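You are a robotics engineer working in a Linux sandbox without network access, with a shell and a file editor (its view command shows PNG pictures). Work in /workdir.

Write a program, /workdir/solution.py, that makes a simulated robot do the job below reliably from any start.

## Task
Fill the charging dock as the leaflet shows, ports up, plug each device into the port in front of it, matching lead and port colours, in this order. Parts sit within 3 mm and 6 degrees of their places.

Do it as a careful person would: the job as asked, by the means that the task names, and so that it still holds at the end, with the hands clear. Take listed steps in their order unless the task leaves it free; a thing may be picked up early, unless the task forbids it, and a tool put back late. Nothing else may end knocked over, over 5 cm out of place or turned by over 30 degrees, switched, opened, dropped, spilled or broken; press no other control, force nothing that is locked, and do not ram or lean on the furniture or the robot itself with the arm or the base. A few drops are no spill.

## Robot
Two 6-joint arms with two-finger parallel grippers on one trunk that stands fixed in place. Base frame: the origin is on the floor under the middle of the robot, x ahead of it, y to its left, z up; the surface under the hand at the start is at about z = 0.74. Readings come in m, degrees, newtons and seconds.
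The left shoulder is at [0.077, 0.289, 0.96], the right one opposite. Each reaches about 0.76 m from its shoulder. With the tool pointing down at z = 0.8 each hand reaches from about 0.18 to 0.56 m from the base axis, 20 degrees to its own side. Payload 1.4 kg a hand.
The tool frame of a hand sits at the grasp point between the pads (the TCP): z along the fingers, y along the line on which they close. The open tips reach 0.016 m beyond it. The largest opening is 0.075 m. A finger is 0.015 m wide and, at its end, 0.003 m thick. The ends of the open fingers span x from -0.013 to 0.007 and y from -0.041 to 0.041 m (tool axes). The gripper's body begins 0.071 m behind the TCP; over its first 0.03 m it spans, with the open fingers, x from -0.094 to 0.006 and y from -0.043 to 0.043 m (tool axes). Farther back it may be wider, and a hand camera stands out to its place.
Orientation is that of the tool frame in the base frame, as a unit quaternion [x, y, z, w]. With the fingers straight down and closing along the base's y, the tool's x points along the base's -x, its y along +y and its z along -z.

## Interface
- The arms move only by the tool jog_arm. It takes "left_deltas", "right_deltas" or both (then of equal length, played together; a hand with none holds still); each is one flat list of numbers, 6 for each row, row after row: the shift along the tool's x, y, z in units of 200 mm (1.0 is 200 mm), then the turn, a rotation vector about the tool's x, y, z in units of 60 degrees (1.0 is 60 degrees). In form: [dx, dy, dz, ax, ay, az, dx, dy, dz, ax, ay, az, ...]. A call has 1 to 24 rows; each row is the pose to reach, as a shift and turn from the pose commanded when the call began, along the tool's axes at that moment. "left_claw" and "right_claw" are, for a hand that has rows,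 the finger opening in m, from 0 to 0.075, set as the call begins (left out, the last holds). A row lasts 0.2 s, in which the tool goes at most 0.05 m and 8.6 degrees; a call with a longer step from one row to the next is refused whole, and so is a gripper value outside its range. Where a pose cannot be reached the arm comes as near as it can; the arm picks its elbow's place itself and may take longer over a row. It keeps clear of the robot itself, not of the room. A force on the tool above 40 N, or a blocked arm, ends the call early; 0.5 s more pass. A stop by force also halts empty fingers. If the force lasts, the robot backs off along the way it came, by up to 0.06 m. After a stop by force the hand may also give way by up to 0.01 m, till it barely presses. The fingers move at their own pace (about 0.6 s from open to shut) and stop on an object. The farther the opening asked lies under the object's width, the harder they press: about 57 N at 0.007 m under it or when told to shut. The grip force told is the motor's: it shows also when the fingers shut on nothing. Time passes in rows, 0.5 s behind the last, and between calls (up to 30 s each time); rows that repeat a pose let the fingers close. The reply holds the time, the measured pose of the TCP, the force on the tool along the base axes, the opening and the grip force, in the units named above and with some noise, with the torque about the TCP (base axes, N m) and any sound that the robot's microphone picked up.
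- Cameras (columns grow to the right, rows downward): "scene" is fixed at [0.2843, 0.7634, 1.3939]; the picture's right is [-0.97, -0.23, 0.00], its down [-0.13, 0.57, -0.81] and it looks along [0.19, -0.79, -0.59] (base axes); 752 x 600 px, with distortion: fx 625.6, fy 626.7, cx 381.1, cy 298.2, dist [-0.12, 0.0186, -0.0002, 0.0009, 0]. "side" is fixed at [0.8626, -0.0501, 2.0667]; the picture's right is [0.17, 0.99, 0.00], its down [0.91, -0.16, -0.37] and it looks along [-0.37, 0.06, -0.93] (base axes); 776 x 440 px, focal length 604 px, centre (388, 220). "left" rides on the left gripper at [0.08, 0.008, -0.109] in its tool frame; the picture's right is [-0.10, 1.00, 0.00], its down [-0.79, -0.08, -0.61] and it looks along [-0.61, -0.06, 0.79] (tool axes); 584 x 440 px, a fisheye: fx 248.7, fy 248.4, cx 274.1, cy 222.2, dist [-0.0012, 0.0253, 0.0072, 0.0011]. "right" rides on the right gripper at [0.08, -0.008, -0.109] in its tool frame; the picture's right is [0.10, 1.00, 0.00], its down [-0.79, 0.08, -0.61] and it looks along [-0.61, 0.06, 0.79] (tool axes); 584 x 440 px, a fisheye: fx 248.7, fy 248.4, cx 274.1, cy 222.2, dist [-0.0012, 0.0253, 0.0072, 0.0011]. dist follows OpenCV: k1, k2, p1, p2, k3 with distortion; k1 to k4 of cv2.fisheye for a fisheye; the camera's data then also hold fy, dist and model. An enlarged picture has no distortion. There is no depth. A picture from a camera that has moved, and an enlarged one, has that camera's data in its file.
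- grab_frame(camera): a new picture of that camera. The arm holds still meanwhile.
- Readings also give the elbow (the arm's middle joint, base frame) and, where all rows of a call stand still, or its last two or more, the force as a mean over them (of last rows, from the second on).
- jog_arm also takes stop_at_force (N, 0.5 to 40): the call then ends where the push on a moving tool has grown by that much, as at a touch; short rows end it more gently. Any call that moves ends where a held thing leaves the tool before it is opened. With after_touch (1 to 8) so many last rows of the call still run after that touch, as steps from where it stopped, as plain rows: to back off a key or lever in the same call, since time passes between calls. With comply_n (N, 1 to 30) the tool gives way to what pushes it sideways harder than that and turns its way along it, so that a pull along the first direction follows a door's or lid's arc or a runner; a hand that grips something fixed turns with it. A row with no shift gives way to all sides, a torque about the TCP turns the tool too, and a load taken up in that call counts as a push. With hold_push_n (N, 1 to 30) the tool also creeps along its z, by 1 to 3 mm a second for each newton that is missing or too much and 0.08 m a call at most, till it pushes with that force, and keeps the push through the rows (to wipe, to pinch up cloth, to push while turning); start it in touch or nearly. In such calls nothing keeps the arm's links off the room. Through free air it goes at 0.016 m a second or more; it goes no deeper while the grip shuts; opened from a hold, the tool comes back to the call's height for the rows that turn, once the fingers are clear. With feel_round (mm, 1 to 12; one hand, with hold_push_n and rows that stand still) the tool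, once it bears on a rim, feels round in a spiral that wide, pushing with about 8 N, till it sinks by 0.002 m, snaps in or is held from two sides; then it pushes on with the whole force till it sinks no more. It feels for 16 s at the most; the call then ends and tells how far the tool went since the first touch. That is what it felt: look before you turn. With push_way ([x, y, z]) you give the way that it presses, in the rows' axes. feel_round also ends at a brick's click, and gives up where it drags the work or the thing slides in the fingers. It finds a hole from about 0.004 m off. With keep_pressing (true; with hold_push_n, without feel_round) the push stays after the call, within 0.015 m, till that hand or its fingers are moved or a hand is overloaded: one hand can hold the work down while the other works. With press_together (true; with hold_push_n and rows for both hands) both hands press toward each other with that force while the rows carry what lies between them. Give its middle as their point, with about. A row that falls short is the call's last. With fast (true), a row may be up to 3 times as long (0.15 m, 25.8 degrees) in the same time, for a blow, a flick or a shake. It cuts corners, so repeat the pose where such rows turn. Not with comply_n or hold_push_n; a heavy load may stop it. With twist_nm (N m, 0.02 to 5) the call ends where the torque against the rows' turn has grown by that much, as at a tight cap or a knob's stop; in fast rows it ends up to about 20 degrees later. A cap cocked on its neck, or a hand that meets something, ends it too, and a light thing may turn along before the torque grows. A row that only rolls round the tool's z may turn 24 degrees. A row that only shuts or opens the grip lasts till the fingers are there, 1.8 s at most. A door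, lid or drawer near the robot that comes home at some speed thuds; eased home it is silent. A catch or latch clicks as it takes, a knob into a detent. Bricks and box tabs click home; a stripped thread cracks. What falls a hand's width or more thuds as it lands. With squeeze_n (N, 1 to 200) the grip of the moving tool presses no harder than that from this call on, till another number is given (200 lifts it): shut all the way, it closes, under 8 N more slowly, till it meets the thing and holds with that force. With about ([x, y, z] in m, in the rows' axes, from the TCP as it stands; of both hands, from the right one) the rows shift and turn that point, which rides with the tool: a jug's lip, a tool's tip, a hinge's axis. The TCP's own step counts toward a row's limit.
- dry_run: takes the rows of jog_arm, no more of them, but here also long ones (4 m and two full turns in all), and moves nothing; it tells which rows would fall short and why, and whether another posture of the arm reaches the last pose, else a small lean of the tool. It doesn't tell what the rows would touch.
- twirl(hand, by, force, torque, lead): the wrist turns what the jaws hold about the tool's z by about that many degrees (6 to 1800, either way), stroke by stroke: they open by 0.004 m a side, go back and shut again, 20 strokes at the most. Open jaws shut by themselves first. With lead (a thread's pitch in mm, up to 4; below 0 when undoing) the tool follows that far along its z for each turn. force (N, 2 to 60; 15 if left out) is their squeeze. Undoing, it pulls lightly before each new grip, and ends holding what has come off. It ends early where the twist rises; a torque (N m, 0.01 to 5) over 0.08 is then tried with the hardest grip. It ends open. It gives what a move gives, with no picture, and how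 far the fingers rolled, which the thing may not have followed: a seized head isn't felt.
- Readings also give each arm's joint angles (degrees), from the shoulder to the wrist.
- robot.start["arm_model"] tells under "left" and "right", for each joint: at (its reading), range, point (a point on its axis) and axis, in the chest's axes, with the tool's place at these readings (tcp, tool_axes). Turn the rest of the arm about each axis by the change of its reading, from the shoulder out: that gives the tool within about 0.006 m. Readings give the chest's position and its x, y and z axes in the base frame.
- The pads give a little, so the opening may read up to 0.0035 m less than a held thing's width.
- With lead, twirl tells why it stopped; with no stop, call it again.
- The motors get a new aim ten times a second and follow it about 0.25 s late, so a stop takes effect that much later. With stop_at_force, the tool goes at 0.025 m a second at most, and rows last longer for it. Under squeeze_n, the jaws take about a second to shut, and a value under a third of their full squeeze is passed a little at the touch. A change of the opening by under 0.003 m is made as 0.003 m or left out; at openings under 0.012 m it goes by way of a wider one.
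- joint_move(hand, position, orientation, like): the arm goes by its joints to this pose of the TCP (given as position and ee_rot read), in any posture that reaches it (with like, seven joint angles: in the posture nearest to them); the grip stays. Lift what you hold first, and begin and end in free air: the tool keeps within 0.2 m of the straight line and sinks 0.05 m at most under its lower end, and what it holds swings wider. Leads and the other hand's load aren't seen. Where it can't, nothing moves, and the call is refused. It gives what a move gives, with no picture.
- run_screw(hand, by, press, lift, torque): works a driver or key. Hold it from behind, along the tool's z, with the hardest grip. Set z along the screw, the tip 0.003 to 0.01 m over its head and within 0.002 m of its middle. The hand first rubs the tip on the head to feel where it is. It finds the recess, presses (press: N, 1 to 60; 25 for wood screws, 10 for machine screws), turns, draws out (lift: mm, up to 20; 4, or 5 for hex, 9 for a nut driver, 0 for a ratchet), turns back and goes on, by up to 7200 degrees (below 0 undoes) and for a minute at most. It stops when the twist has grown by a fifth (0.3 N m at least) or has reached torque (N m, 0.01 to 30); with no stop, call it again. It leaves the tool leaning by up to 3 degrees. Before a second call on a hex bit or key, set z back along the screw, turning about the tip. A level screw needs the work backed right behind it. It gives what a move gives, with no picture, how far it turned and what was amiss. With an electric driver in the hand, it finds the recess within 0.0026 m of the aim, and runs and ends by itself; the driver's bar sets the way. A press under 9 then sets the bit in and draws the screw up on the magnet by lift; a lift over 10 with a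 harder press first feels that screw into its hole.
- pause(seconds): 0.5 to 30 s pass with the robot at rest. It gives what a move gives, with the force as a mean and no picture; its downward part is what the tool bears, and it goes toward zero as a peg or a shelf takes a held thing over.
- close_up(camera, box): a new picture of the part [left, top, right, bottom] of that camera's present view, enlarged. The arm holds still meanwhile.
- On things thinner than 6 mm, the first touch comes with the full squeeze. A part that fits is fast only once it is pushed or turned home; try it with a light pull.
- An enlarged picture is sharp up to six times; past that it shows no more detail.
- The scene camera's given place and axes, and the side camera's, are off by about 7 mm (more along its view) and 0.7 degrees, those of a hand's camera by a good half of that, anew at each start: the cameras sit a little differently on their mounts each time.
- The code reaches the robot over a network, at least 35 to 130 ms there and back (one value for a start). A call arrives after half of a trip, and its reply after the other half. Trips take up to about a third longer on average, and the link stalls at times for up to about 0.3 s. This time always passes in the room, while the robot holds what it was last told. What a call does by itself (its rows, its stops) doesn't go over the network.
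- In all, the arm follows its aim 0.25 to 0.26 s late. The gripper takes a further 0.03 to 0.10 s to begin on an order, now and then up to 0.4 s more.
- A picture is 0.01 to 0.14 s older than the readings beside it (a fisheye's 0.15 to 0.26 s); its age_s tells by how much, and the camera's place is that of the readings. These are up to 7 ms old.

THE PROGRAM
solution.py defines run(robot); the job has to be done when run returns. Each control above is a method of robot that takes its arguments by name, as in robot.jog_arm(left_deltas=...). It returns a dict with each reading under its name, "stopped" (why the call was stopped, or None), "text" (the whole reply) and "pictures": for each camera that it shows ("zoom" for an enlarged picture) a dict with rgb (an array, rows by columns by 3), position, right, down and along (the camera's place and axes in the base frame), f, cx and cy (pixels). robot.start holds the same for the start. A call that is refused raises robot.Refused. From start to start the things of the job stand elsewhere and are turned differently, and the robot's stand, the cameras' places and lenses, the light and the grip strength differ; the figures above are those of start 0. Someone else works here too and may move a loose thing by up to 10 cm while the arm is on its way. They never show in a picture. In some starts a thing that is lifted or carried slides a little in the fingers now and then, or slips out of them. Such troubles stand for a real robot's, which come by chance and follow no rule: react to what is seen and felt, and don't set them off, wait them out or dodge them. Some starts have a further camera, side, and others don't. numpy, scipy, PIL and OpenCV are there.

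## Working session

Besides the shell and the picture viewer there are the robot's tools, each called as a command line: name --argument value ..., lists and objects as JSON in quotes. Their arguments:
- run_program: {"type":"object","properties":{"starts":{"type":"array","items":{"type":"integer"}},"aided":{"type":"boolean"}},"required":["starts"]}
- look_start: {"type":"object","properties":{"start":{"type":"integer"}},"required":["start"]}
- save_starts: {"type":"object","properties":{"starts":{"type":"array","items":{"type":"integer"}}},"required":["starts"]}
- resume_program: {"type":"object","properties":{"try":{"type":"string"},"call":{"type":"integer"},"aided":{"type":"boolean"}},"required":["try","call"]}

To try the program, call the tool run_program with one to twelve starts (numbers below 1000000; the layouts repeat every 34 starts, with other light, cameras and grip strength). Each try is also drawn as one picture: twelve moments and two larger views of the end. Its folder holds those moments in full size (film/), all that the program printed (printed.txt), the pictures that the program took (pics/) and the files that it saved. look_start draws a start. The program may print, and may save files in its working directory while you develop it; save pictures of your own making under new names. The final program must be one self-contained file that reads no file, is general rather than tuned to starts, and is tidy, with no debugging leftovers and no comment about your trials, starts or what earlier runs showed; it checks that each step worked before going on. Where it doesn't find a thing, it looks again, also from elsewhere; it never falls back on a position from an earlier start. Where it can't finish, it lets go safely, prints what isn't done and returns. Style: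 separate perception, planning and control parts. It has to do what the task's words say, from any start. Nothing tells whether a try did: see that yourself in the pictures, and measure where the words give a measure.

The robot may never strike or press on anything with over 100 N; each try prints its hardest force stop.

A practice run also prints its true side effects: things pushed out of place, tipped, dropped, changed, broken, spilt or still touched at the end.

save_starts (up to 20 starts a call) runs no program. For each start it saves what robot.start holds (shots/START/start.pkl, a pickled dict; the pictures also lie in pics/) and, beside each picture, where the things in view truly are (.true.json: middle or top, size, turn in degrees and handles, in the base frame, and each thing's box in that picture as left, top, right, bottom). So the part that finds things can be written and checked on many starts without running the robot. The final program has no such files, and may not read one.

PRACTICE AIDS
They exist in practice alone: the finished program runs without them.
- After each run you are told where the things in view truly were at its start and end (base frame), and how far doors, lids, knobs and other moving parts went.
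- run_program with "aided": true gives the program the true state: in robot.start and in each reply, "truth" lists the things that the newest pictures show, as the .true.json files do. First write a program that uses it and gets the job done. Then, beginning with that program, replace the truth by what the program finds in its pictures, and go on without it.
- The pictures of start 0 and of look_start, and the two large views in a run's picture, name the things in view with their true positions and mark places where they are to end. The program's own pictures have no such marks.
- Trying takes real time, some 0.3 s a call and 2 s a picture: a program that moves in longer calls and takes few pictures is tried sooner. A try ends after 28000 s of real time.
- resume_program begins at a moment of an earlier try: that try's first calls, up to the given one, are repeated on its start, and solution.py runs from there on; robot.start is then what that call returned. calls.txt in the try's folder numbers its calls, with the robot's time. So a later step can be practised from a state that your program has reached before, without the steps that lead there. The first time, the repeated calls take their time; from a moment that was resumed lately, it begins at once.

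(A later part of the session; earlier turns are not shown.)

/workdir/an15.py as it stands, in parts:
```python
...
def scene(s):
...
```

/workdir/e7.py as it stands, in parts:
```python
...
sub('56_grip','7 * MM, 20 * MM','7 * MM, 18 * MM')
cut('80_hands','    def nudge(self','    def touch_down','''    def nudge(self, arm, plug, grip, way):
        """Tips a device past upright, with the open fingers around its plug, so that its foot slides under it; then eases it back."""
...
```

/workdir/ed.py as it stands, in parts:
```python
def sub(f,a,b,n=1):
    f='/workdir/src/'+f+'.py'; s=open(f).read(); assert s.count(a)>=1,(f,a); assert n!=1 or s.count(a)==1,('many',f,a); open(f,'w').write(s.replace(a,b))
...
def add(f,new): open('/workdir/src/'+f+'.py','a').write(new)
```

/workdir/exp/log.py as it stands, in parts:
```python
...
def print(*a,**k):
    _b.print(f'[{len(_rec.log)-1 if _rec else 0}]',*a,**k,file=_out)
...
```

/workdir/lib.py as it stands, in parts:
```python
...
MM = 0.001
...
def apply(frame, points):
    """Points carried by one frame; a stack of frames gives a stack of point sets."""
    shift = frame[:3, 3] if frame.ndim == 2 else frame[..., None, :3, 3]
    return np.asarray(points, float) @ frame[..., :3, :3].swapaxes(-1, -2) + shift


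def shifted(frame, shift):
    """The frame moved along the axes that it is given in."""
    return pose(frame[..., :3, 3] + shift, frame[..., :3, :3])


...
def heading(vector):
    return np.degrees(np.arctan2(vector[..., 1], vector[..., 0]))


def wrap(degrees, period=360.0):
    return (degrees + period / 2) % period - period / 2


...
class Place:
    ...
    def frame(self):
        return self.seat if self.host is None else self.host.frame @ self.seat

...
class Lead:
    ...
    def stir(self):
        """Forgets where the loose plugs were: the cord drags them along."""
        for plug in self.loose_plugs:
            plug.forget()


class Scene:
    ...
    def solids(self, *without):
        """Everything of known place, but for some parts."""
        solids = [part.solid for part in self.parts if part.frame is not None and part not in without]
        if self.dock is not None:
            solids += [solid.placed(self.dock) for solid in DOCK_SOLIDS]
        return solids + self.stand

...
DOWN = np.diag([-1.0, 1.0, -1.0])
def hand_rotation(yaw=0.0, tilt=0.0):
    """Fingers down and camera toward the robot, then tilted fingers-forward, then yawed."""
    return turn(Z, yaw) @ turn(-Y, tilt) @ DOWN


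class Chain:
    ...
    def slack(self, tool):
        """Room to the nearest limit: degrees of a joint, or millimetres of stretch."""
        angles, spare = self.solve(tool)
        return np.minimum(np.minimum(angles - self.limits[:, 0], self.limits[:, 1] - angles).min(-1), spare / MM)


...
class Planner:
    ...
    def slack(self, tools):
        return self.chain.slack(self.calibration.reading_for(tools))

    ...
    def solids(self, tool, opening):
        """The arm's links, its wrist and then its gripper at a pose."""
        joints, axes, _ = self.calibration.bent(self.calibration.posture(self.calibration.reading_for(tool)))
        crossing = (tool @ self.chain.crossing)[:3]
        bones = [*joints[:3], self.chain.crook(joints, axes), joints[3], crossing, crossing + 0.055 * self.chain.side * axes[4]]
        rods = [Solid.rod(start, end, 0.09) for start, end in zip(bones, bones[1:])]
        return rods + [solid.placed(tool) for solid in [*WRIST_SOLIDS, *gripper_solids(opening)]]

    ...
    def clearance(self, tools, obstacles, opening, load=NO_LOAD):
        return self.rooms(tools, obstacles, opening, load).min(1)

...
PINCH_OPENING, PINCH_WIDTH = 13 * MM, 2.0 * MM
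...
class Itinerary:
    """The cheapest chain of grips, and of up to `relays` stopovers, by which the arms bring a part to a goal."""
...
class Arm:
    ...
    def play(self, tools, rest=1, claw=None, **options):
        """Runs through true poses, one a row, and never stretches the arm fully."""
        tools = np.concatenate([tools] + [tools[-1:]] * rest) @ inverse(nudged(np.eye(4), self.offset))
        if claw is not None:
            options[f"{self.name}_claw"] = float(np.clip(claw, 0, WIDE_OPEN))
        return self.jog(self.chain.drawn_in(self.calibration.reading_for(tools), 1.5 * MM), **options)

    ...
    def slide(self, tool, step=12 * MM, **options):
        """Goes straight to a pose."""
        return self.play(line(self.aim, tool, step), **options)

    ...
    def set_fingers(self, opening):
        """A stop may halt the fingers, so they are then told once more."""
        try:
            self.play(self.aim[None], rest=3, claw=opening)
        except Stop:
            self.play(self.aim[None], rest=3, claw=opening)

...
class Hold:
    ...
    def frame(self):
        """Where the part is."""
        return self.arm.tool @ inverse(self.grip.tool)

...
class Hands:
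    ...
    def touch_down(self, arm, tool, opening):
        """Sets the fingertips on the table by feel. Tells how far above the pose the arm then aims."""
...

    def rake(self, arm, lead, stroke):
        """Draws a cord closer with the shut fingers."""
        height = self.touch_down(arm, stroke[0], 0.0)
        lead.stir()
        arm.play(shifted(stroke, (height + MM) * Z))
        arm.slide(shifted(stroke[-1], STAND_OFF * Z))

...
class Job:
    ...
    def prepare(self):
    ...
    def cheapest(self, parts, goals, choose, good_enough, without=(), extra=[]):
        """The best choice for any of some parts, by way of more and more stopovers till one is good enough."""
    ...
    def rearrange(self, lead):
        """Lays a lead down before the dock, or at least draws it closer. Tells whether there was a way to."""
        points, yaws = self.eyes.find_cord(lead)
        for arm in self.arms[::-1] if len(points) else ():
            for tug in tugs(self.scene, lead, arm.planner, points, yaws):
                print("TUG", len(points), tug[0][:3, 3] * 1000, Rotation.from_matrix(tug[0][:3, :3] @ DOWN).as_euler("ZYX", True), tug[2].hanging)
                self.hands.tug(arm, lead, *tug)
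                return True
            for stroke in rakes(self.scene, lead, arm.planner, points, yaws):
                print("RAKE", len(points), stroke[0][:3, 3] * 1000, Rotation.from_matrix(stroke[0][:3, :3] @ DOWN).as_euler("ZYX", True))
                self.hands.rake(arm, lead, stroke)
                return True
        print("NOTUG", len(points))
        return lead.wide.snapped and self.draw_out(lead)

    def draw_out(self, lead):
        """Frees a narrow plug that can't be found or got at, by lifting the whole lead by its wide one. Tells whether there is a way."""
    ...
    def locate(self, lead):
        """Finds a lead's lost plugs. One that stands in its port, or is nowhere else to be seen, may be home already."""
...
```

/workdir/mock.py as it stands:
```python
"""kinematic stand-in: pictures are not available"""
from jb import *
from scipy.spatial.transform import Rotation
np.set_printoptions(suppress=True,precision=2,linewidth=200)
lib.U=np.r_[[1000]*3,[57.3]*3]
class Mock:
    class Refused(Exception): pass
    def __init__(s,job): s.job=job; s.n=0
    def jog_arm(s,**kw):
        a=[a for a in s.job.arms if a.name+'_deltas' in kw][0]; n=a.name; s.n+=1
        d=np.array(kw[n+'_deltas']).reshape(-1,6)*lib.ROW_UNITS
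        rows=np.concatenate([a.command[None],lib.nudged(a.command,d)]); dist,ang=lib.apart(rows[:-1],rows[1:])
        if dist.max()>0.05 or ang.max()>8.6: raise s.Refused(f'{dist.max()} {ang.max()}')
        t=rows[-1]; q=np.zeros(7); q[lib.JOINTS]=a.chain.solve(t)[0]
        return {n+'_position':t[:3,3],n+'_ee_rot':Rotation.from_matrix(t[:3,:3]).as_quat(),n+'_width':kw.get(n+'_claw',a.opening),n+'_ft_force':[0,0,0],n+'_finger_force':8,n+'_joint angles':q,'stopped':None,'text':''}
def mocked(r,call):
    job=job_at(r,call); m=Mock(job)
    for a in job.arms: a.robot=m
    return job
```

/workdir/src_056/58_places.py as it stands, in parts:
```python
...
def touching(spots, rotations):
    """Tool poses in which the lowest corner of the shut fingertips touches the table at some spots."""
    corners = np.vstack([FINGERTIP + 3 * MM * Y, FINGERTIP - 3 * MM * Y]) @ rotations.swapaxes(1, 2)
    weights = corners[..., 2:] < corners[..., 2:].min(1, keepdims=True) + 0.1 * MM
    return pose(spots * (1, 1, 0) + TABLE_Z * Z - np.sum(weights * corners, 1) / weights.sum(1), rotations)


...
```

View /workdir/pics/a.png

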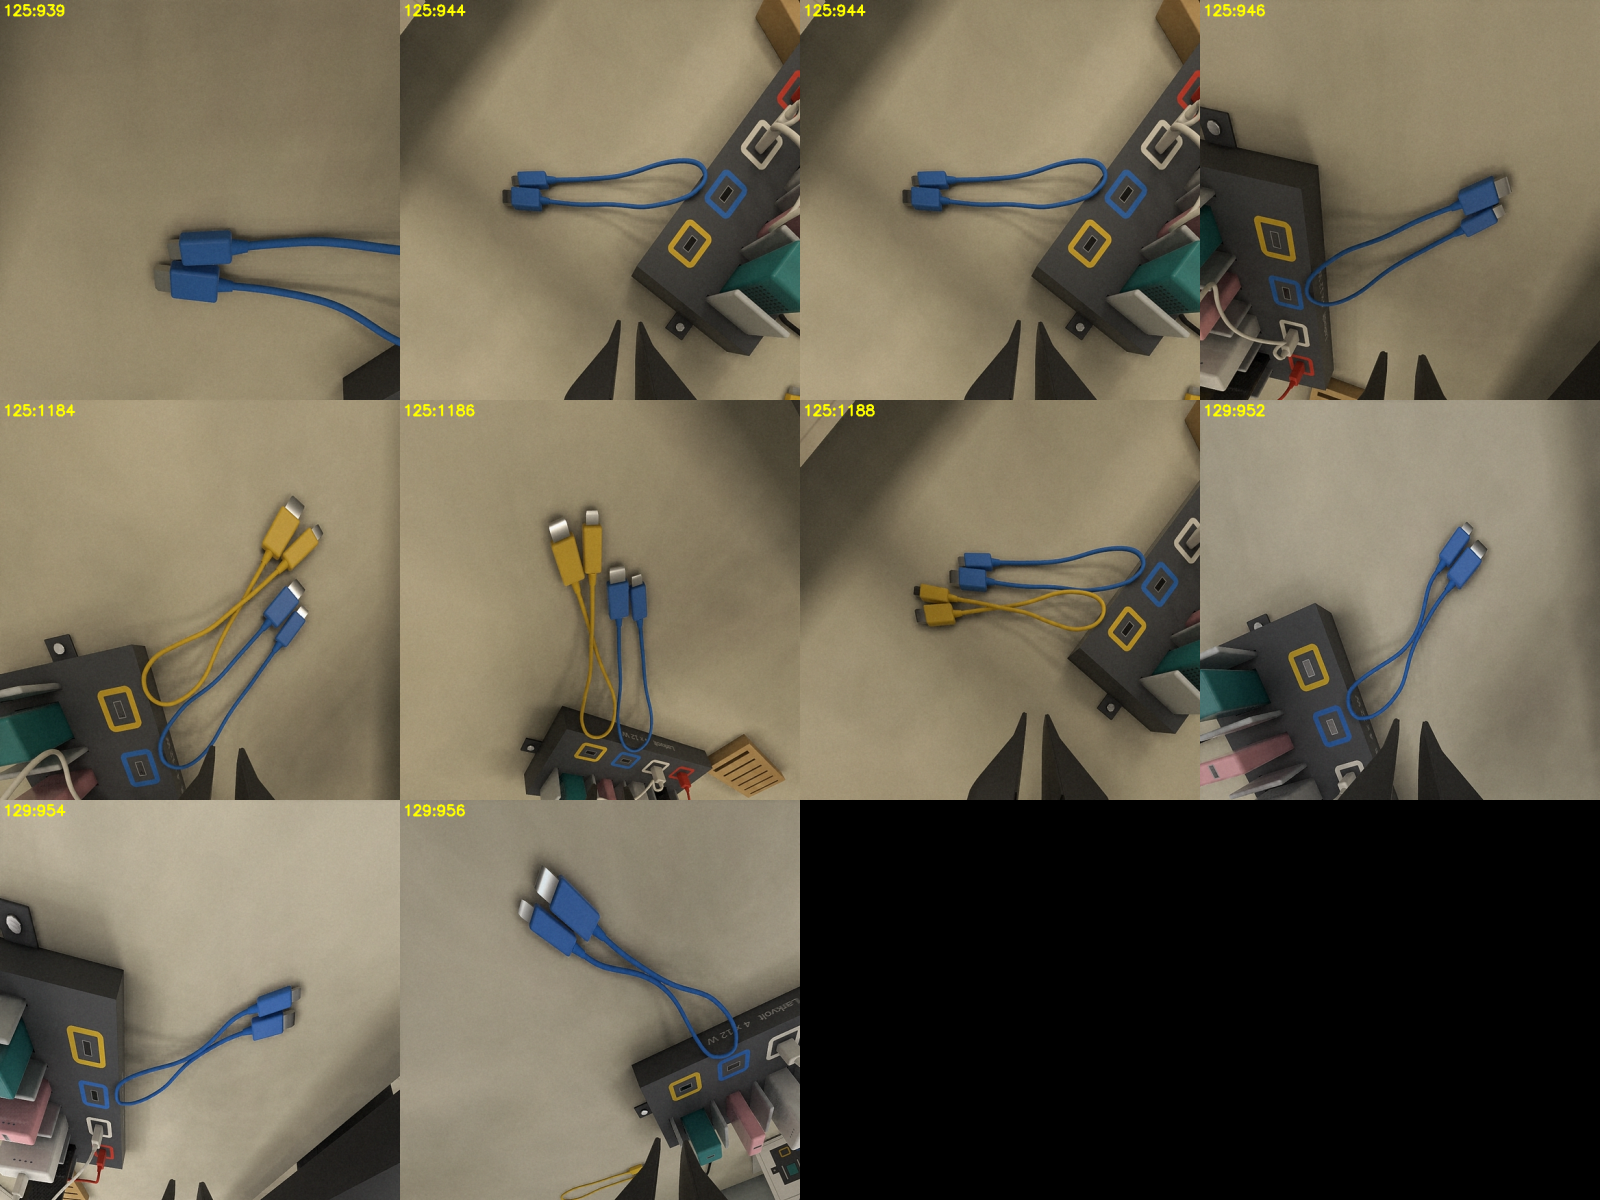

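```bash
cd /workdir && sed -n 79,135p src/58_places.py; sed -n 108,205p src/40_scene.py; grep -n "def cord_points" -A26 src/38_leads.py
```

```text
def ways_to_lay(scene, lead, planner, load, tilt, splay):
    """Free ways to lay a hanging lead down toward its port, so that its plugs trail out to the waiting spot.

    The hand keeps its `tilt` if it can, and the angle `splay` that it had to the plugs when the lead still lay.
    """
    paid_out, solids = np.arange(-0.035, load.hanging + 0.02, 8 * MM)[:, None], scene.solids(*lead.loose_plugs)
    options = np.array(list(itertools.product((0, 0.03, 0.06, 0.09), range(-75, 76, 25), (0, -20, 20, -40), (0, 1), (0.02, 0.05))))
    for inset, skew, lean, mirrored, low in options[np.argsort(np.abs(options) @ (60, 0.04, 0.05, 0.3, 20))]:
        rotation = hand_rotation(heading(lead.outward) + (splay if mirrored else -splay) + skew, tilt + lean)
        course = np.maximum(load.hanging - paid_out, low) * Z + (0.03 - inset - np.maximum(paid_out, 0)) * lead.outward
        tools = pose(lead.waiting_spot + course - rotation @ FINGERTIP.mean(0), rotation)
        if (planner.slack(tools[::-3]).min() > 3 and planner.slack(tools[0]) > 3
                and planner.clearance(tools[:1], solids, PINCH_OPENING, load)[0] > 5 * MM
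                and planner.clearance(tools[::-3], solids, PINCH_OPENING).min() > 8 * MM):
            yield tools


def touching(spots, rotations):
    """Tool poses in which the lowest corner of the shut fingertips touches the table at some spots."""
    corners = np.vstack([FINGERTIP + 3 * MM * Y, FINGERTIP - 3 * MM * Y]) @ rotations.swapaxes(1, 2)
    weights = corners[..., 2:] < corners[..., 2:].min(1, keepdims=True) + 0.1 * MM
    return pose(spots * (1, 1, 0) + TABLE_Z * Z - np.sum(weights * corners, 1) / weights.sum(1), rotations)


def tugs(scene, lead, planner, points, yaws):
    """Ways to take a lead by its cord and lay it down anew, the best first: pinch, lift, load and laying."""
    nearest, tether = lead.distance_to_tips(points), lead.tether()
    index, half_turn, tilt = lattice(range(len(points)), (0, 180), (-15, 0, 15, 30, 40, 45, 49)).astype(int).T
    tools = touching(points[index], hand_rotation(yaws[index] + half_turn, tilt))
    hanging = LEAD_LENGTH - nearest[index] - 0.015 if tether is None else nearest[index] + 0.01
    outward = (points[index] - planner.chain.root) * (1, 1, 0)
    handy = unit(outward) * np.clip(np.linalg.norm(outward, axis=1, keepdims=True), 0.24, 0.57)
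    lifted = shifted(tools, handy - outward + (hanging[:, None] + 0.035) * Z)
    slack = np.minimum(planner.slack(tools), planner.slack(lifted))
    room = planner.clearance(shifted(tools, 6 * MM * Z), scene.solids(), PINCH_OPENING)
    splays = heading(lead.tips.mean(0) - points[index]) - yaws[index] - half_turn
    costs = (hanging + 0.02 * np.abs(np.cos(np.radians(splays))) if tether is None else np.abs(hanging - 0.08)) / 0.02
    costs = np.where((slack > 3) & (room > 4 * MM), costs + np.abs(tilt) / 40 + 1.5 * (tilt > 30) + 8 / np.maximum(slack, 1), np.inf)
    for k in np.argsort(costs)[:min(np.isfinite(costs).sum(), 12)]:
        load = replace(NO_LOAD, hanging=hanging[k], tether=tether, leash=LEAD_LENGTH - 0.05 - hanging[k])
        yield from ((tools[k], lifted[k], load, laying) for laying in ways_to_lay(scene, lead, planner, load, tilt[k], splays[k]))


def rakes(scene, lead, planner, points, yaws):
    """Strokes of the shut fingers that draw a far cord closer, the best first."""
    index, roll, tilt = lattice(range(len(points)), (0, -45, 45, -80, 80), (30, 40, 48, 55, 60)).astype(int).T
    outward = unit((points[index] - planner.chain.root) * (1, 1, 0))
    bearings = heading(outward)
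    tools = touching(points[index] + 0.013 * outward, hand_rotation(bearings, tilt) @ turn(Z, roll))
    usable = (np.abs(wrap(yaws[index] - bearings, 180)) > 45) & (planner.slack(tools) > 3) & (points[index, 0] > 0.55)
    for k in np.argsort(tilt / 20 + np.abs(roll) / 90 - lead.distance_to_tips(points)[index] / 0.025):
        stroke = shifted(tools[k], -np.arange(0, 0.085, 0.005)[:, None] * outward[k])
        if usable[k] and planner.clearance(shifted(stroke, 6 * MM * Z), scene.solids(*scene.plugs), 0.0).min() > 4 * MM:
            yield stroke
@dataclass(eq=False)
class Lead:
    """A lead's plugs, the dock's port and the device's socket that they belong in, and the `haunt` to look for them first."""
    wide: Part
    narrow: Part
    port: Place
    socket: Place
    haunt: np.ndarray = None
    tugs: int = 0
    attempts: int = 0

    @property
    def colour(self):
        return self.wide.shape.body.tint

    @property
    def ends(self):
        return (self.wide, self.port), (self.narrow, self.socket)

    @property
    def open_ends(self):
        return [(plug, goal) for plug, goal in self.ends if not plug.sits_in([goal])]

    @property
    def loose_plugs(self):
        return [plug for plug in (self.wide, self.narrow) if plug.is_loose_plug]

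    @property
    def lost_plugs(self):
        return [plug for plug in self.loose_plugs if plug.frame is None]

    @property
    def waiting_spot(self):
        """Where on the table a plug's tip is handiest: toward the right shoulder, with the cord stretched out from the port."""
        port = self.port.frame[:3, 3]
        back = np.clip(port[0] - 0.21, 0.2, 0.25)
        return np.array([port[0] - back, port[1] - np.sqrt(0.27 ** 2 - back ** 2), TABLE_Z])

    @property
    def outward(self):
        return unit((self.waiting_spot - self.port.frame[:3, 3]) * (1, 1, 0))

    @property
    def lay_by(self):
        return self.waiting_spot - 0.07 * self.outward

    @property
    def haunts(self):
        """Where a lead that has been handled is likely to be, each as a middle and half a width."""
        bay = (self.port.frame + self.socket.frame)[:3, 3] / 2 - 0.03 * X
        return [] if self.haunt is None else [(self.haunt, 0.09), (self.lay_by, 0.16), (bay, 0.13)]

    @property
    def is_laid_out(self):
        """Whether the narrow plug will stay within reach when the wide one is taken to its port."""
        if len(self.loose_plugs) < 2 or self.tugs >= 3:
            return True
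        return self.narrow.frame is not None and np.linalg.norm(self.narrow.middle - self.waiting_spot) < 0.085

    def tether(self, plug=None):
        """Where the cord leaves a seated plug, other than the given one; None if there is none."""
        tails = [other.tail for other, _ in self.ends if other.depth and other is not plug]
        return tails[0] if tails else None

    def can_reach(self, point):
        return self.tether() is None or np.linalg.norm(point - self.tether()) < LEAD_LENGTH

    @property
    def tips(self):
        return np.array([plug.frame[:3, 3] for plug in self.loose_plugs if plug.frame is not None])

    def distance_to_tips(self, points):
        return np.linalg.norm(points[:, None] - self.tips, axis=-1).min(1)

    def place_at(self, plug, frame):
        """The port that a plug stands in if it has some pose, or else None."""
        goal = dict(self.ends)[plug]
        return goal if frame[2, 2] > 0.9 and apart(frame, goal.frame)[0] < 10 * MM else None

    def adopt(self, options, least_merit):
        """Gives the lost plugs the best poses on offer that go together. Tells whether none is lost then."""
        for merit, frame, plug in sorted(options, key=lambda option: -option[0]):
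            gaps = [np.linalg.norm(apply(frame, plug.shape.body.centre) - other.middle) for other, _ in self.ends if other.frame is not None]
            if merit > least_merit and plug.frame is None and all(11 * MM < length < LEAD_LENGTH for length in gaps):
                plug.frame, plug.place = frame, self.place_at(plug, frame)
                print("  plug", plug.shape.name, round(merit, 2), frame[:3, 3] * 1000, frame[:3, 2], frame[2, 0].round(2))
        return not self.lost_plugs

    def stir(self):
        """Forgets where the loose plugs were: the cord drags them along."""
        for plug in self.loose_plugs:
            plug.forget()


class Scene:
    """The dock and the parts, in a base frame that is pinned to the dock."""

    def __init__(self):
40:def cord_points(views, colour, low, high, solids):
41-    """Points where all views that see them show a cord on the table with room beside it, and its direction there."""
42-    grid, yaws = level_grid((low[0], high[0]), (low[1], high[1]), TABLE_Z + CORD_RADIUS, MM), np.arange(0, 180, 15.0)
43-    sharp, weakest, voters = 0.0, 1.0, 0
44-    for view in views:
45-        ratios = view.sample(view.project(grid)) / view.table
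46-        own, table = likeness(ratios, colour), likeness(ratios, "table")
47-        anything = np.max([likeness(ratios, name) for name in (*COLOURS, "black")], 0)
48-        own, anything = ((layer / (layer + table + 0.12)).astype(np.float32) for layer in (own, anything))
49-        ridges = []
50-        for middle, *sides in map(cord_filters, yaws):
51-            ridges.append(cv2.filter2D(own, -1, middle) - np.maximum(*(cv2.filter2D(anything, -1, side) for side in sides)))
52-        seen = ndimage.minimum_filter(np.kron(view.sees(grid[::4, ::4], solids), np.ones((4, 4), bool))[:len(grid), :grid.shape[1]], 13)
53-        sharp = sharp + np.maximum(ridges, 0) * seen
54-        weakest = np.minimum(weakest, np.where(seen, ndimage.maximum_filter(np.array(ridges), (3, 5, 5), mode="wrap"), 1))
55-        voters = voters + seen
56-    merit = sharp / np.maximum(voters, 1) * (weakest > 0.17) * (voters >= min(2, len(views)))
57-    best = merit.max(0)
58-    peaks = (best == ndimage.maximum_filter(best, 5)) & (best > 0.17)
59-    return grid[peaks], yaws[merit.argmax(0)[peaks]]
60-
61-
62-def cord_across_ring(view, mouth, others):
63-    """The share of the inner edge of a port's ring that a cord covers."""
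64-    inside = lattice(range(-8, 9), range(-11, 12), [0])
65-    inside = inside[np.any(np.abs(inside) > (7, 10, 0), 1)] * MM
66-    pairs = np.array([apply(mouth, inside), apply(mouth, inside * (1.55, 1.4, 1))])
```

```bash
cd /workdir && sed -n 60,139p src/10_parts.py | cut -c1-170; grep -n "def hand_rotation" -A5 src/*.py; grep -n "FINGERTIP =\|PINCH_OPENING,\? .*=\|STAND_OFF =" src/*.py;  grep -n "def tail" -A3 src/40_scene.py; grep -c "no way for the wide" runs/036_start*/out.txt runs/04[89]_start*/out.txt runs/05[56]_start*/out.txt | grep -v ":0"; echo narrow; grep -c "no way for the narrow" runs/036_start*/out.txt runs/04[89]_start*/out.txt runs/05[56]_start*/out.txt | grep -v ":0"; ls exp; cat build.py
```

```text
    """A loose part. Its frame sits at the end that goes in first, with the dock's axes when it is in place.

    `cover` are solids that go with it and may hide it.
    """
    name: str
    blocks: list
    has_port: bool = False
    cover: tuple = ()

    @property
    def body(self):
        return self.blocks[0]

    @property
    def size(self):
        return np.r_[self.body.size[:2], self.body.centre[2] + self.body.size[2] / 2]

    @property
    def is_plug(self):
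        return len(self.blocks) > 1

    @property
    def tip(self):
        """The length of a plug's metal end."""
        return self.blocks[1].size[2]

    @property
    def marks(self):
        """Points that tell a plug's ends apart, each with 1 where the lead's colour shows and 0 where not."""
        if not self.is_plug:
            return np.zeros((0, 4))
        behind = [(0, 0, self.size[2] + z * MM, 1) for z in (2.5, 6, 9.5)]
        return np.array(behind + [(0, 0, z * MM, 0) for z in (-4, -2, 3)])

    def solid(self, frame):
        return Solid.box(frame @ pose(self.size[2] / 2 * Z), self.size)

    def skin(self):
        """Points all over the part's edges and faces."""
        points = lattice(*(np.linspace(-0.5, 0.5, int(extent / (9 * MM)) + 2) for extent in self.size))
        return (points[np.abs(points).max(1) == 0.5] + 0.5 * Z) * self.size


DIVIDER = Shape("divider", [Block.upright(55.5, 4.5, 0, 60, 1.3, "grey")])
RACK = Shape("rack", [Block.upright(80, 219, 0, 20.5, 0.3, "wood")])
RACK_SLOTS = pose(lattice([0], np.arange(-88, 93, 36), [5]) * MM)
DEVICES = (
    Shape("phone", [Block.upright(59, 10, 0, 124, 2, "black")], True),
    Shape("big battery pack", [Block.upright(58, 26, 0, 104, 2.5, "white")], True),
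    Shape("slim battery pack", [Block.upright(46, 17, 0, 92, 2, "pink")], True),
    Shape("speaker", [Block.upright(40, 32, 0, 80, 2.5, "teal")], True),
)
WIDE_PLUGS = tuple(Shape(f"wide {colour} plug", [Block.upright(9, 16.8, 8.7, 34.4, 1.6, colour),
                                                 Block.upright(4.5, 12, 0, 8.7, 0.4, "")]) for colour in COLOURS)
NARROW_PLUGS = tuple(Shape(f"narrow {colour} plug", [Block.upright(7.5, 12.9, 6.5, 32.2, 1.3, colour),
                                                     Block.upright(2.7, 8.4, 0, 6.5, 0.4, "")]) for colour in COLOURS)


# The gripper, in the tool frame: a finger's reach toward -x and its thickness at each z, in millimetres.
FINGER_Z, FINGER_BACK, FINGER_THICKNESS = (-71, -62, -12, 15.5), (-94, -85, -31, -5), (28, 28, 7.7, 3)
FINGER_FRONT = 6
WIDE_OPEN = 0.075
PALM = Solid.box(pose((-0.044, 0, -0.086)), (0.1, 0.1, 0.03))
WRIST_SOLIDS = [Solid.box(pose((-0.044, 0, -0.16)), (0.075, 0.075, 0.13)),
                Solid.box(pose((0.05, 0, -0.118)), (0.11, 0.04, 0.035))]
ROBOT_STAND = [Solid.box(pose((0.06, y, 0.9)), (0.15, 0.14, 0.32)) for y in (-0.295, 0.295)]
ROBOT_STAND += [Solid.box(pose((-0.02, 0, 0.8)), (0.37, 0.9, 0.2)), Solid.box(pose((-0.1, 0, 1.3)), (0.16, 0.2, 1.0))]


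def finger_section(z, opening, across=2):
    """Points around both fingers at one depth."""
    xs = np.linspace(np.interp(z, FINGER_Z, FINGER_BACK), FINGER_FRONT, across)
    points = lattice(xs, (0, np.interp(z, FINGER_Z, FINGER_THICKNESS)), [z]) * MM + opening / 2 * Y
    return points, points * (1, -1, 1)


def gripper_solids(opening):
    sections = [finger_section(z, opening) for z in FINGER_Z]
    return [PALM] + [Solid.hull(np.vstack([section[side] for section in chosen]))
                     for side in (0, 1) for chosen in (sections[:3], sections[2:])]
src/50_kin.py:12:def hand_rotation(yaw=0.0, tilt=0.0):
src/50_kin.py-13-    """Fingers down and camera toward the robot, then tilted fingers-forward, then yawed."""
src/50_kin.py-14-    return turn(Z, yaw) @ turn(-Y, tilt) @ DOWN
src/50_kin.py-15-
src/50_kin.py-16-
src/50_kin.py-17-class Chain:
src/56_grip.py:7:FINGERTIP = np.array([(-5, 0, 15.5), (6, 0, 15.5)]) * MM
src/56_grip.py:9:STAND_OFF = 35 * MM
src/56_grip.py:11:PINCH_OPENING, PINCH_WIDTH = 13 * MM, 2.0 * MM
64:    def tail(self):
65-        return apply(self.frame, self.shape.size[2] * Z)
66-
67-    @property
runs/036_start70/out.txt:1
runs/048_start90/out.txt:1
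runs/048_start91/out.txt:1
runs/048_start93/out.txt:1
runs/049_start100/out.txt:1
runs/056_start125/out.txt:8
runs/056_start129/out.txt:5
narrow
runs/055_start115/out.txt:1
_resume.py
collect.py
e1.py
e2.py
e2m.py
e3.py
e3m.py
e4.py
go_lead.py
go_press.py
log.py
near.py
r1.py
r2.py
r3.py
r4.py
snap.py
t1.py
t_elbow.py
t_free.py
t_lead.py
t_one.py
t_pinch.py
t_snag.py
import glob,sys
src=''.join(open(f).read() for f in sorted(glob.glob('/workdir/src/*.py')))
open('/workdir/lib.py','w').write(src.rstrip('\n')+'\n')
extra=''.join('\n\n'+open(f).read() for f in sys.argv[1:])
open('/workdir/solution.py','w').write(src.rstrip('\n')+'\n'+extra)
```

```bash
cd /workdir && cat src/56_grip.py | cut -c1-170
```

```text
# ======================================================================
# Planning: grips and the way of a part to its goal
# ======================================================================

FINGERTIP = np.array([(-5, 0, 15.5), (6, 0, 15.5)]) * MM
HALF_TURNS = pose(rotation=turn(Z, np.array([0.0, 180.0])))
STAND_OFF = 35 * MM
GRIP_PLAYS, TAKING_PLAY, RELEASE_PLAY, CAGE_PLAY = (16 * MM, 7 * MM), 12 * MM, 7 * MM, 18 * MM
PINCH_OPENING, PINCH_WIDTH = 13 * MM, 2.0 * MM


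@dataclass
class Grip:
    """The tool's pose in a part's frame, and the part's width between the pads."""
    tool: np.ndarray
    width: float
    fee: float = 0.0

    def opening(self, play):
        return min(self.width + play, WIDE_OPEN)

    def rolls(self, shape, opening):
        """The grips that this one may have become on a plug, going by the opening: on its edges, its faces or two corners."""
        grips = []
        for across in (0, 90, 61, 119):
            tool = pose(rotation=turn(Z, wrap(across - heading(self.tool[:3, 1]), 180))) @ self.tool
            grips.append(Grip(tool, np.abs(turn(Z, across) @ X) @ shape.size).closed_at(tool))
        misfits = [abs(grip.width - 0.8 * MM - opening) for grip in grips]
        return [grip for grip, misfit in zip(grips, misfits) if misfit < min(misfits) + 0.1 * MM]

    def closed_at(self, tool):
        """The grip that results when the fingers close at another pose, and square the part up between them."""
        closing = unit(self.tool[:3, 1] * (1, 1, 0))
        pad = apply(tool, PAD)
        rotation = spin(np.cross(tool[:3, 1], closing)) @ tool[:3, :3]
        return replace(self, tool=pose(pad - closing * (pad @ closing) - rotation @ PAD, rotation))


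def grip_heights(shape, tilt):
    """Where along a part the pads may sit. On a plug, they can leave one end free for the other hand."""
    if not shape.is_plug:
        return [shape.size[2] - 14 * MM if abs(tilt) < 60 else shape.body.centre[2]]
    if abs(tilt) < 60:
        return shape.size[2] - np.array([11.5, 6, 3]) * MM
    if abs(tilt) > 140:
        return [shape.tip]
    return np.array([shape.tip, shape.size[2] - 2 * MM]) - 2 * MM * np.sign(tilt)


def grips_of(shape, standing):
    """Grips on a part's upper end and, if it doesn't stand, steep ones across it."""
    tilts = (10, 25, 40, 53) if shape.is_plug else (-45, -25, -12, 0, 10, 20, 30, 40, 53)
    tilts += () if standing else (-135, -112, -90, -68, 70, 90, 110, 127) + (-155, 155) * shape.is_plug
    grips = []
    for yaw, tilt in itertools.product((0, 90, 180, 270), tilts):
        rotation, forward, edgewise = hand_rotation(yaw, tilt), turn(Z, yaw) @ X * np.sign(tilt), yaw % 180 == 90
        for rank, height in enumerate(grip_heights(shape, tilt)):
            point = height * Z - rotation @ PAD
            if 42 < abs(tilt) < 140:
                beyond = np.max((point + FINGERTIP @ rotation.T) @ forward) - np.abs(forward) @ shape.size / 2 + 1.2 * MM
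                point = point - max(beyond, 0) * forward
            fee = 1.5 * edgewise + 0.5 * (tilt < 0) + (abs(tilt - 15) / 50 + rank ** 2 / 2 if abs(tilt) < 60 else abs(abs(tilt) - 90) / 80)
            grips.append(Grip(pose(point, rotation), shape.size[1 - edgewise], fee))
    return grips


def way_out(frames, tools):
    """The direction in which open fingers leave a part: backward if it stands, upward if it lies."""
    closing = tools[..., :3, 1]
    return np.where(np.abs(frames[..., 2, 2:3]) > 0.8, -tools[..., :3, 2], unit(Z - closing * closing[..., 2:]))


class Itinerary:
    """The cheapest chain of grips, and of up to `relays` stopovers, by which the arms bring a part to a goal."""

    MOVE_FEE, WINDING_FEE = 4.0, 0.0

    def __init__(self, part, goals, stopovers, relays, planners, obstacles):
        self.part, self.planners, self.obstacles = part, planners, obstacles
        self.places = goals + stopovers
        self.ways = list(itertools.product(range(len(planners)), grips_of(part.shape, part.standing)))
        self.fees = np.array([place.fee for place in self.places])
        self.to_go = np.where(np.arange(len(self.places)) < len(goals), self.fees, np.inf)
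        self.known_efforts = np.full((len(self.ways), len(self.places)), np.nan)
        for _ in range(relays):
            for way, onward in enumerate([self.onward(way) for way in range(len(self.ways))]):
                better = self.fees + onward < self.to_go
                self.to_go[better] = np.minimum(self.to_go[better], self.fees[better] + self.efforts(way, better) + onward)

    def efforts(self, way, chosen):
        """The efforts of one hand and grip at some of the places."""
        missing = np.flatnonzero(chosen & np.isnan(self.known_efforts[way]))
        if len(missing):
            self.known_efforts[way, missing] = self.efforts_at([self.places[k] for k in missing], *self.ways[way], RELEASE_PLAY).min(1)
        return self.known_efforts[way, chosen]

    def onward(self, way):
        """What is left to pay once the part is held by one hand and grip."""
        useful = np.isfinite(self.to_go)
        return self.MOVE_FEE + np.min(self.efforts(way, useful) + self.to_go[useful], initial=np.inf)

    def efforts_at(self, places, hand, grip, play):
        """How awkward a grip is at each place, either way round; infinite where it can't be done."""
        planner = self.planners[hand]
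        frames = np.array([place.frame for place in places])[:, None] @ HALF_TURNS
        rises = np.array([place.depth + 25 * MM for place in places])[:, None, None] * Z
        tools = frames @ grip.tool
        poses = np.array([tools, shifted(tools, rises), shifted(tools, STAND_OFF * way_out(frames, tools))])
        tilts = np.degrees(np.arccos(np.clip(-tools[..., 2, 2], -1, 1)))
        slack, hopeful = np.zeros(tilts.shape), (tilts < [[place.most_tilt] for place in places]) & (planner.chain.slack(tools) > -15)
        if hopeful.any():
            slack[hopeful] = planner.slack(poses[:, hopeful]).min(0)
        efforts, reached = np.full(slack.shape, np.inf), slack > 3
        if reached.any():
            room = planner.clearance(poses[:, reached].reshape(-1, 4, 4), self.obstacles, (grip.width, grip.opening(play)))
            room = np.maximum(room.reshape(3, -1).min(0), 0) / MM
            eyes = (tools[reached] @ planner.calibration.mount)[:, :3, 3]
            mouth_and_hand = np.array([frames[..., :3, 3] + rises - 22 * MM * Z, tools[..., :3, 3]])[:, reached]
            hidden = (1, 8) @ ~in_sight(eyes, mouth_and_hand, self.obstacles, 0.0)
            fees = grip.fee + hidden + np.maximum(tilts[reached] - 55, 0) / 9 + planner.reluctance(tools[reached])
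            efforts[reached] = np.where(room > 0.3, fees + 8 / slack[reached] + 2 / (1 + room), np.inf)
        return efforts

    def best_grip(self):
        """The cost of the whole way from where the part is, and the hand, grip and play to begin it with."""
        here, best = [Place(self.part.grip_frame, self.part.depth)], (np.inf, None, None, None)
        for (way, (hand, grip)), play in itertools.product(enumerate(self.ways), GRIP_PLAYS):
            costs = self.efforts_at(here, hand, grip, play)[0] + 12 * MM / play
            if costs.min() + self.MOVE_FEE < best[0] and costs.min() + self.onward(way) < best[0]:
                best = costs.min() + self.onward(way), hand, Grip(HALF_TURNS[costs.argmin()] @ grip.tool, grip.width), play
        return best

    def winding(self, hand, start, tools):
        """A fee for turning the joints far from a pose, which winds a cord round the hand."""
        chain = self.planners[hand].chain
        return self.WINDING_FEE * np.sum(((chain.solve(tools)[0] - chain.solve(start)[0]) / 130) ** 2, -1)

    def best_place(self, hand, grip, tool):
        """The cost of the rest of the way from a tool pose with the part held in some grip, the next place, and its pose there."""
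        touching = [place if place.depth else Place(shifted(place.frame, 4 * MM * Z)) for place in self.places]
        frames = np.array([place.frame for place in self.places])[:, None] @ HALF_TURNS
        costs = self.efforts_at(touching, hand, grip, RELEASE_PLAY) + self.winding(hand, tool, frames @ grip.tool)
        costs += np.minimum(self.to_go, 100 + self.fees)[:, None]
        index, half_turn = np.unravel_index(costs.argmin(), costs.shape)
        return costs.min(), self.places[index], frames[index, half_turn]


DIRECTIONS = turn(Z, 137.5 * np.arange(800)) @ turn(X, np.degrees(np.arccos(np.linspace(-1, 1, 800)))) @ Z


def extents(grip, play):
    """Where, along each direction, the pieces of a gripping hand begin and where they end."""
    sections = [np.vstack(finger_section(z, grip.opening(play))) for z in FINGER_Z]
    bulky = [np.vstack(sections[:3]), PALM.corners] + [solid.corners for solid in WRIST_SOLIDS]
    pieces = [np.vstack(sections[2:])] + [1.15 * corners - 0.15 * corners.mean(0) for corners in bulky]
    heights = [apply(grip.tool, corners) @ DIRECTIONS.T for corners in pieces]
    return np.array([(piece.min(0), piece.max(0)) for piece in heights], np.float32).swapaxes(0, 1)


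def room_between(beginnings, giving):
    """How far a taking hand, given by where its pieces begin, stays from the hand that lets go."""
    return np.min([(beginnings - end).max(-1).min(-1) for end in extents(giving, RELEASE_PLAY)[1]], 0)


class Passing(Itinerary):
    """The cheapest chain of grips by which a plug goes from hand to hand, up to `relays` times, and on to a goal."""

    WINDING_FEE = 1.0

    def __init__(self, part, goals, meetings, relays, planners, obstacles):
        super().__init__(part, goals, [], 0, planners, obstacles)
        self.meetings, self.tolls = np.array([place.frame for place in meetings]), np.array([place.fee for place in meetings])
        self.hands = np.array([hand for hand, _ in self.ways])
        self.beginnings = np.array([extents(grip, TAKING_PLAY)[0] for _, grip in self.ways])
        self.strains, self.flanks = np.swapaxes([self.at_meetings(*way) for way in self.ways], 0, 1)
        self.rests = self.directs = np.array([Itinerary.onward(self, way) for way in range(len(self.ways))])
        passes = (self.passes(*way, *meeting) for way, *meeting in zip(self.ways, self.strains, self.flanks))
        fewest = np.array([np.sort(np.partition(costs, 2)[:, :3]) for costs in passes])
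        for _ in range(relays):
            self.rests = np.minimum(self.rests, np.min(np.minimum(fewest[..., 2], fewest[..., 0] + 5) + self.rests, 1))

    def onward(self, way):
        return self.rests[way]

    def at_meetings(self, hand, grip, least_slack=8):
        """How awkward a hand and grip are at each meeting, and how far the wrist keeps to its own side there."""
        planner, tools = self.planners[hand], self.meetings @ grip.tool
        flanks = planner.chain.side * ((tools @ planner.chain.crossing)[:, 1] - tools[:, 1, 3])
        strains = np.full(len(tools), np.inf)
        hopeful = (flanks > 0) & (tools[:, 2, 2] < 0.3) & (planner.chain.slack(tools) > 0)
        if hopeful.any():
            tools = tools[hopeful]
            slack = np.minimum(planner.slack(tools), planner.slack(tools @ pose(-STAND_OFF * Z)) + 2)
            usable = (slack > least_slack) & (planner.clearance(tools, self.obstacles, grip.width) > Planner.MARGIN)
            strains[hopeful] = np.where(usable, 15 / slack + 4 * np.maximum(tools[:, 2, 2], 0) + planner.reluctance(tools) / 3, np.inf)
        return strains, flanks

    def passes(self, hand, grip, strains, flanks, least_room=2):
        """The cost of passing the plug from a hand and grip to each way, at each meeting."""
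        others, fees = self.hands != hand, np.full(len(self.ways), np.inf)
        room = room_between(self.beginnings[others], grip) / MM
        fees[others] = np.where(room > least_room, self.MOVE_FEE + 8 / np.maximum(room, 1), np.inf)
        return fees[:, None] + strains + self.tolls + np.where(flanks + self.flanks > 0.17, self.strains, np.inf)

    def deepened(self, way, giving):
        """A way's grip, farther onto the plug as long as there is room and no other hand has to take over from it."""
        grip = self.ways[way][1]
        for deeper in (replace(grip, tool=grip.tool @ pose(advance * MM * Z)) for advance in (3, 2, 1)):
            if self.rests[way] == self.directs[way] and room_between(extents(deeper, TAKING_PLAY)[0], giving) > 3 * MM:
                return deeper
        return grip

    def best_place(self, hand, grip, tool):
        """As a grip never turns out quite as planned, this puts up with less room than the plan did."""
        costs = self.passes(hand, grip, *self.at_meetings(hand, grip, 4), -0.5) + self.rests[:, None] - self.MOVE_FEE
        costs += self.winding(hand, tool, self.meetings @ grip.tool)
        direct = super().best_place(hand, grip, tool)
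        for way, meeting in zip(*np.unravel_index(np.argsort(costs, None)[:min(np.sum(costs < direct[0]), 200)], costs.shape)):
            frame, taking = self.meetings[meeting], self.ways[way][1]
            arms = (self.planners[hand], frame @ grip.tool), (self.planners[1 - hand], frame @ taking.tool)
            if all(planner.clearance(tool[None], other.solids(other_tool, 0.0)[:6], 0.0)[0] > Planner.MARGIN
                   for (planner, tool), (other, other_tool) in (arms, arms[::-1])):
                return costs[way, meeting], Place(frame, taking=self.deepened(way, grip)), frame
        return direct
```

```bash
cd /workdir && python3 - <<'E'
from ed import *
sub('56_grip','PINCH_OPENING, PINCH_WIDTH = 13 * MM, 2.0 * MM','PINCH_OPENING, PINCH_WIDTH, PARTING_OPENING = 13 * MM, 2.0 * MM, 32 * MM')
add('58_places','''

def partings(scene, lead, planner):
    """If a lead's plugs lie side by side: strokes of the fingers that begin between their cords and pass between them."""
    if len(lead.tips) < 2 or np.linalg.norm(lead.wide.middle - lead.narrow.middle) > 0.03:
        return
    spots = np.mean([apply(plug.frame, np.c_[[50, 50, *range(50, 0, -5)]] * MM * Z) for plug in lead.loose_plugs], 0)
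    for tilt, half_turn in itertools.product((0, 15, -15, 30, 45), (0, 180)):
        stroke = touching(spots, hand_rotation(heading(lead.wide.frame[:3, 2]) + half_turn, tilt)[None])
        room = planner.clearance(shifted(stroke, 6 * MM * Z), scene.solids(*lead.loose_plugs), PARTING_OPENING)
        if planner.slack(stroke).min() > 3 and room.min() > 4 * MM:
            yield stroke
''')
sub('80_hands','''    def rake(self, arm, lead, stroke):
        """Draws a cord closer with the shut fingers."""
        height = self.touch_down(arm, stroke[0], 0.0)
        lead.stir()
        arm.play(shifted(stroke, (height + MM) * Z))
''','''    def rake(self, arm, lead, stroke, opening=None):
        """Sets the shut fingers down by a lead and draws them over the table, spread to an opening if one is given."""
        height = self.touch_down(arm, stroke[0], 0.0)
        lead.stir()
        arm.play(shifted(stroke, (height + MM) * Z), claw=opening)
''')
sub('90_job','''        return lead.wide.snapped and self.draw_out(lead)
''','''        return self.draw_out(lead) if lead.wide.snapped else self.part_plugs(lead)

    def part_plugs(self, lead):
        """Makes room for a finger between a lead's plugs. Tells whether there is the need and a way."""
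        for arm in self.arms[::-1]:
            for stroke in partings(self.scene, lead, arm.planner):
                print("PART", stroke[0][:3, 3] * 1000, Rotation.from_matrix(stroke[0][:3, :3] @ DOWN).as_euler("ZYX", True))
                self.hands.rake(arm, lead, stroke, PARTING_OPENING)
                return True
        return False
''')
sub('90_job','"""Lays a lead down before the dock, or at least draws it closer. Tells whether there was a way to."""','"""Lays a lead down before the dock, or at least draws it closer or frees its plugs. Tells whether there was a way to."""')
E
tail -20 src/58_places.py | head -8
cat > exp/t_part.py <<'E'
def _t(job):
    job.prepare(); sc=job.scene; arm=job.arms[1]
    for lead in (sc.leads[2],sc.leads[0]):
      try:
        gap_=lambda: np.linalg.norm(lead.wide.middle-lead.narrow.middle) if not lead.lost_plugs else -1
        job.locate(lead); job.rearrange(lead); job.locate(lead); print('GAP after tug',gap_())
        if 0.021<gap_()<0.058:
            m=(lead.wide.middle+lead.narrow.middle)/2
            T=touching(m[None],hand_rotation(wrap(heading(lead.wide.middle-lead.narrow.middle)+90,180),0)[None])[0]
            h=job.hands.touch_down(arm,T,0.075); arm.slide(shifted(T,(h+2*MM)*Z)); arm.set_fingers(0.029); arm.set_fingers(0.05); arm.slide(shifted(T,0.04*Z))
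            job.locate(lead); print('GAP squeezed',gap_())
        print('COST',job.cheapest([lead.wide],[lead.port],Itinerary.best_grip,11)[0] if lead.wide.frame is not None else None)
        if job.part_plugs(lead):
            job.locate(lead); print('GAP parted',gap_())
            print('COST',job.cheapest([lead.wide],[lead.port],Itinerary.best_grip,11)[0] if lead.wide.frame is not None else None)
      except Setback as e: print('SETBACK',e)
Job.do=_t
_LIMIT=1100
E
python3 build.py exp/log.py exp/t_part.py && python3 - <<'E'
from mock import *
for run,c in (('056_start125',946),('056_start125',1183),('056_start129',951)):
    r=Run(run); job=mocked(r,c)
    for lead in job.scene.leads[2:]:
        print(run,c,lead.colour,job.part_plugs(lead))
E
```

```text
    outward = unit((points[index] - planner.chain.root) * (1, 1, 0))
    bearings = heading(outward)
    tools = touching(points[index] + 0.013 * outward, hand_rotation(bearings, tilt) @ turn(Z, roll))
    usable = (np.abs(wrap(yaws[index] - bearings, 180)) > 45) & (planner.slack(tools) > 3) & (points[index, 0] > 0.55)
    for k in np.argsort(tilt / 20 + np.abs(roll) / 90 - lead.distance_to_tips(points)[index] / 0.025):
        stroke = shifted(tools[k], -np.arange(0, 0.085, 0.005)[:, None] * outward[k])
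        if usable[k] and planner.clearance(shifted(stroke, 6 * MM * Z), scene.solids(*scene.plugs), 0.0).min() > 4 * MM:
            yield stroke
PART [ 315.76 -216.16  756.27] [34.7 15.  -0. ]
  touch 1 [-0. -0.  1.] [0 0 0] 0
  touch -2 [-0. -0. -2.] [0 0 0] 0
  touch -5 [-0. -0. -5.] [0 0 0] 0
  touch -8 [-0. -0. -8.] [0 0 0] 0
  touch -11 [ -0.  -0. -11.] [0 0 0] 0
  touch -14 [ -0.  -0. -14.] [0 0 0] 0
056_start125 946 blue True
056_start125 946 yellow False
056_start125 1183 blue False
PART [ 307.72 -266.66  756.27] [44.02 15.    0.  ]
  touch 1 [-0. -0.  1.] [0 0 0] 0
  touch -2 [-0. -0. -2.] [0 0 0] 0
  touch -5 [-0. -0. -5.] [0 0 0] 0
  touch -8 [-0. -0. -8.] [0 0 0] 0
  touch -11 [ -0.  -0. -11.] [0 0 0] 0
  touch -14 [ -0.  -0. -14.] [0 0 0] 0
056_start125 1183 yellow True
PART [ 319.93 -219.94  756.27] [31.05 15.   -0.  ]
  touch 1 [-0. -0.  1.] [0 0 0] 0
  touch -2 [-0. -0. -2.] [0 0 0] 0
  touch -5 [-0. -0. -5.] [0 0 0] 0
  touch -8 [-0. -0. -8.] [0 0 0] 0
  touch -11 [ -0.  -0. -11.] [0 0 0] 0
  touch -14 [ -0.  -0. -14.] [0 0 0] 0
056_start129 951 blue True
056_start129 951 yellow False
```

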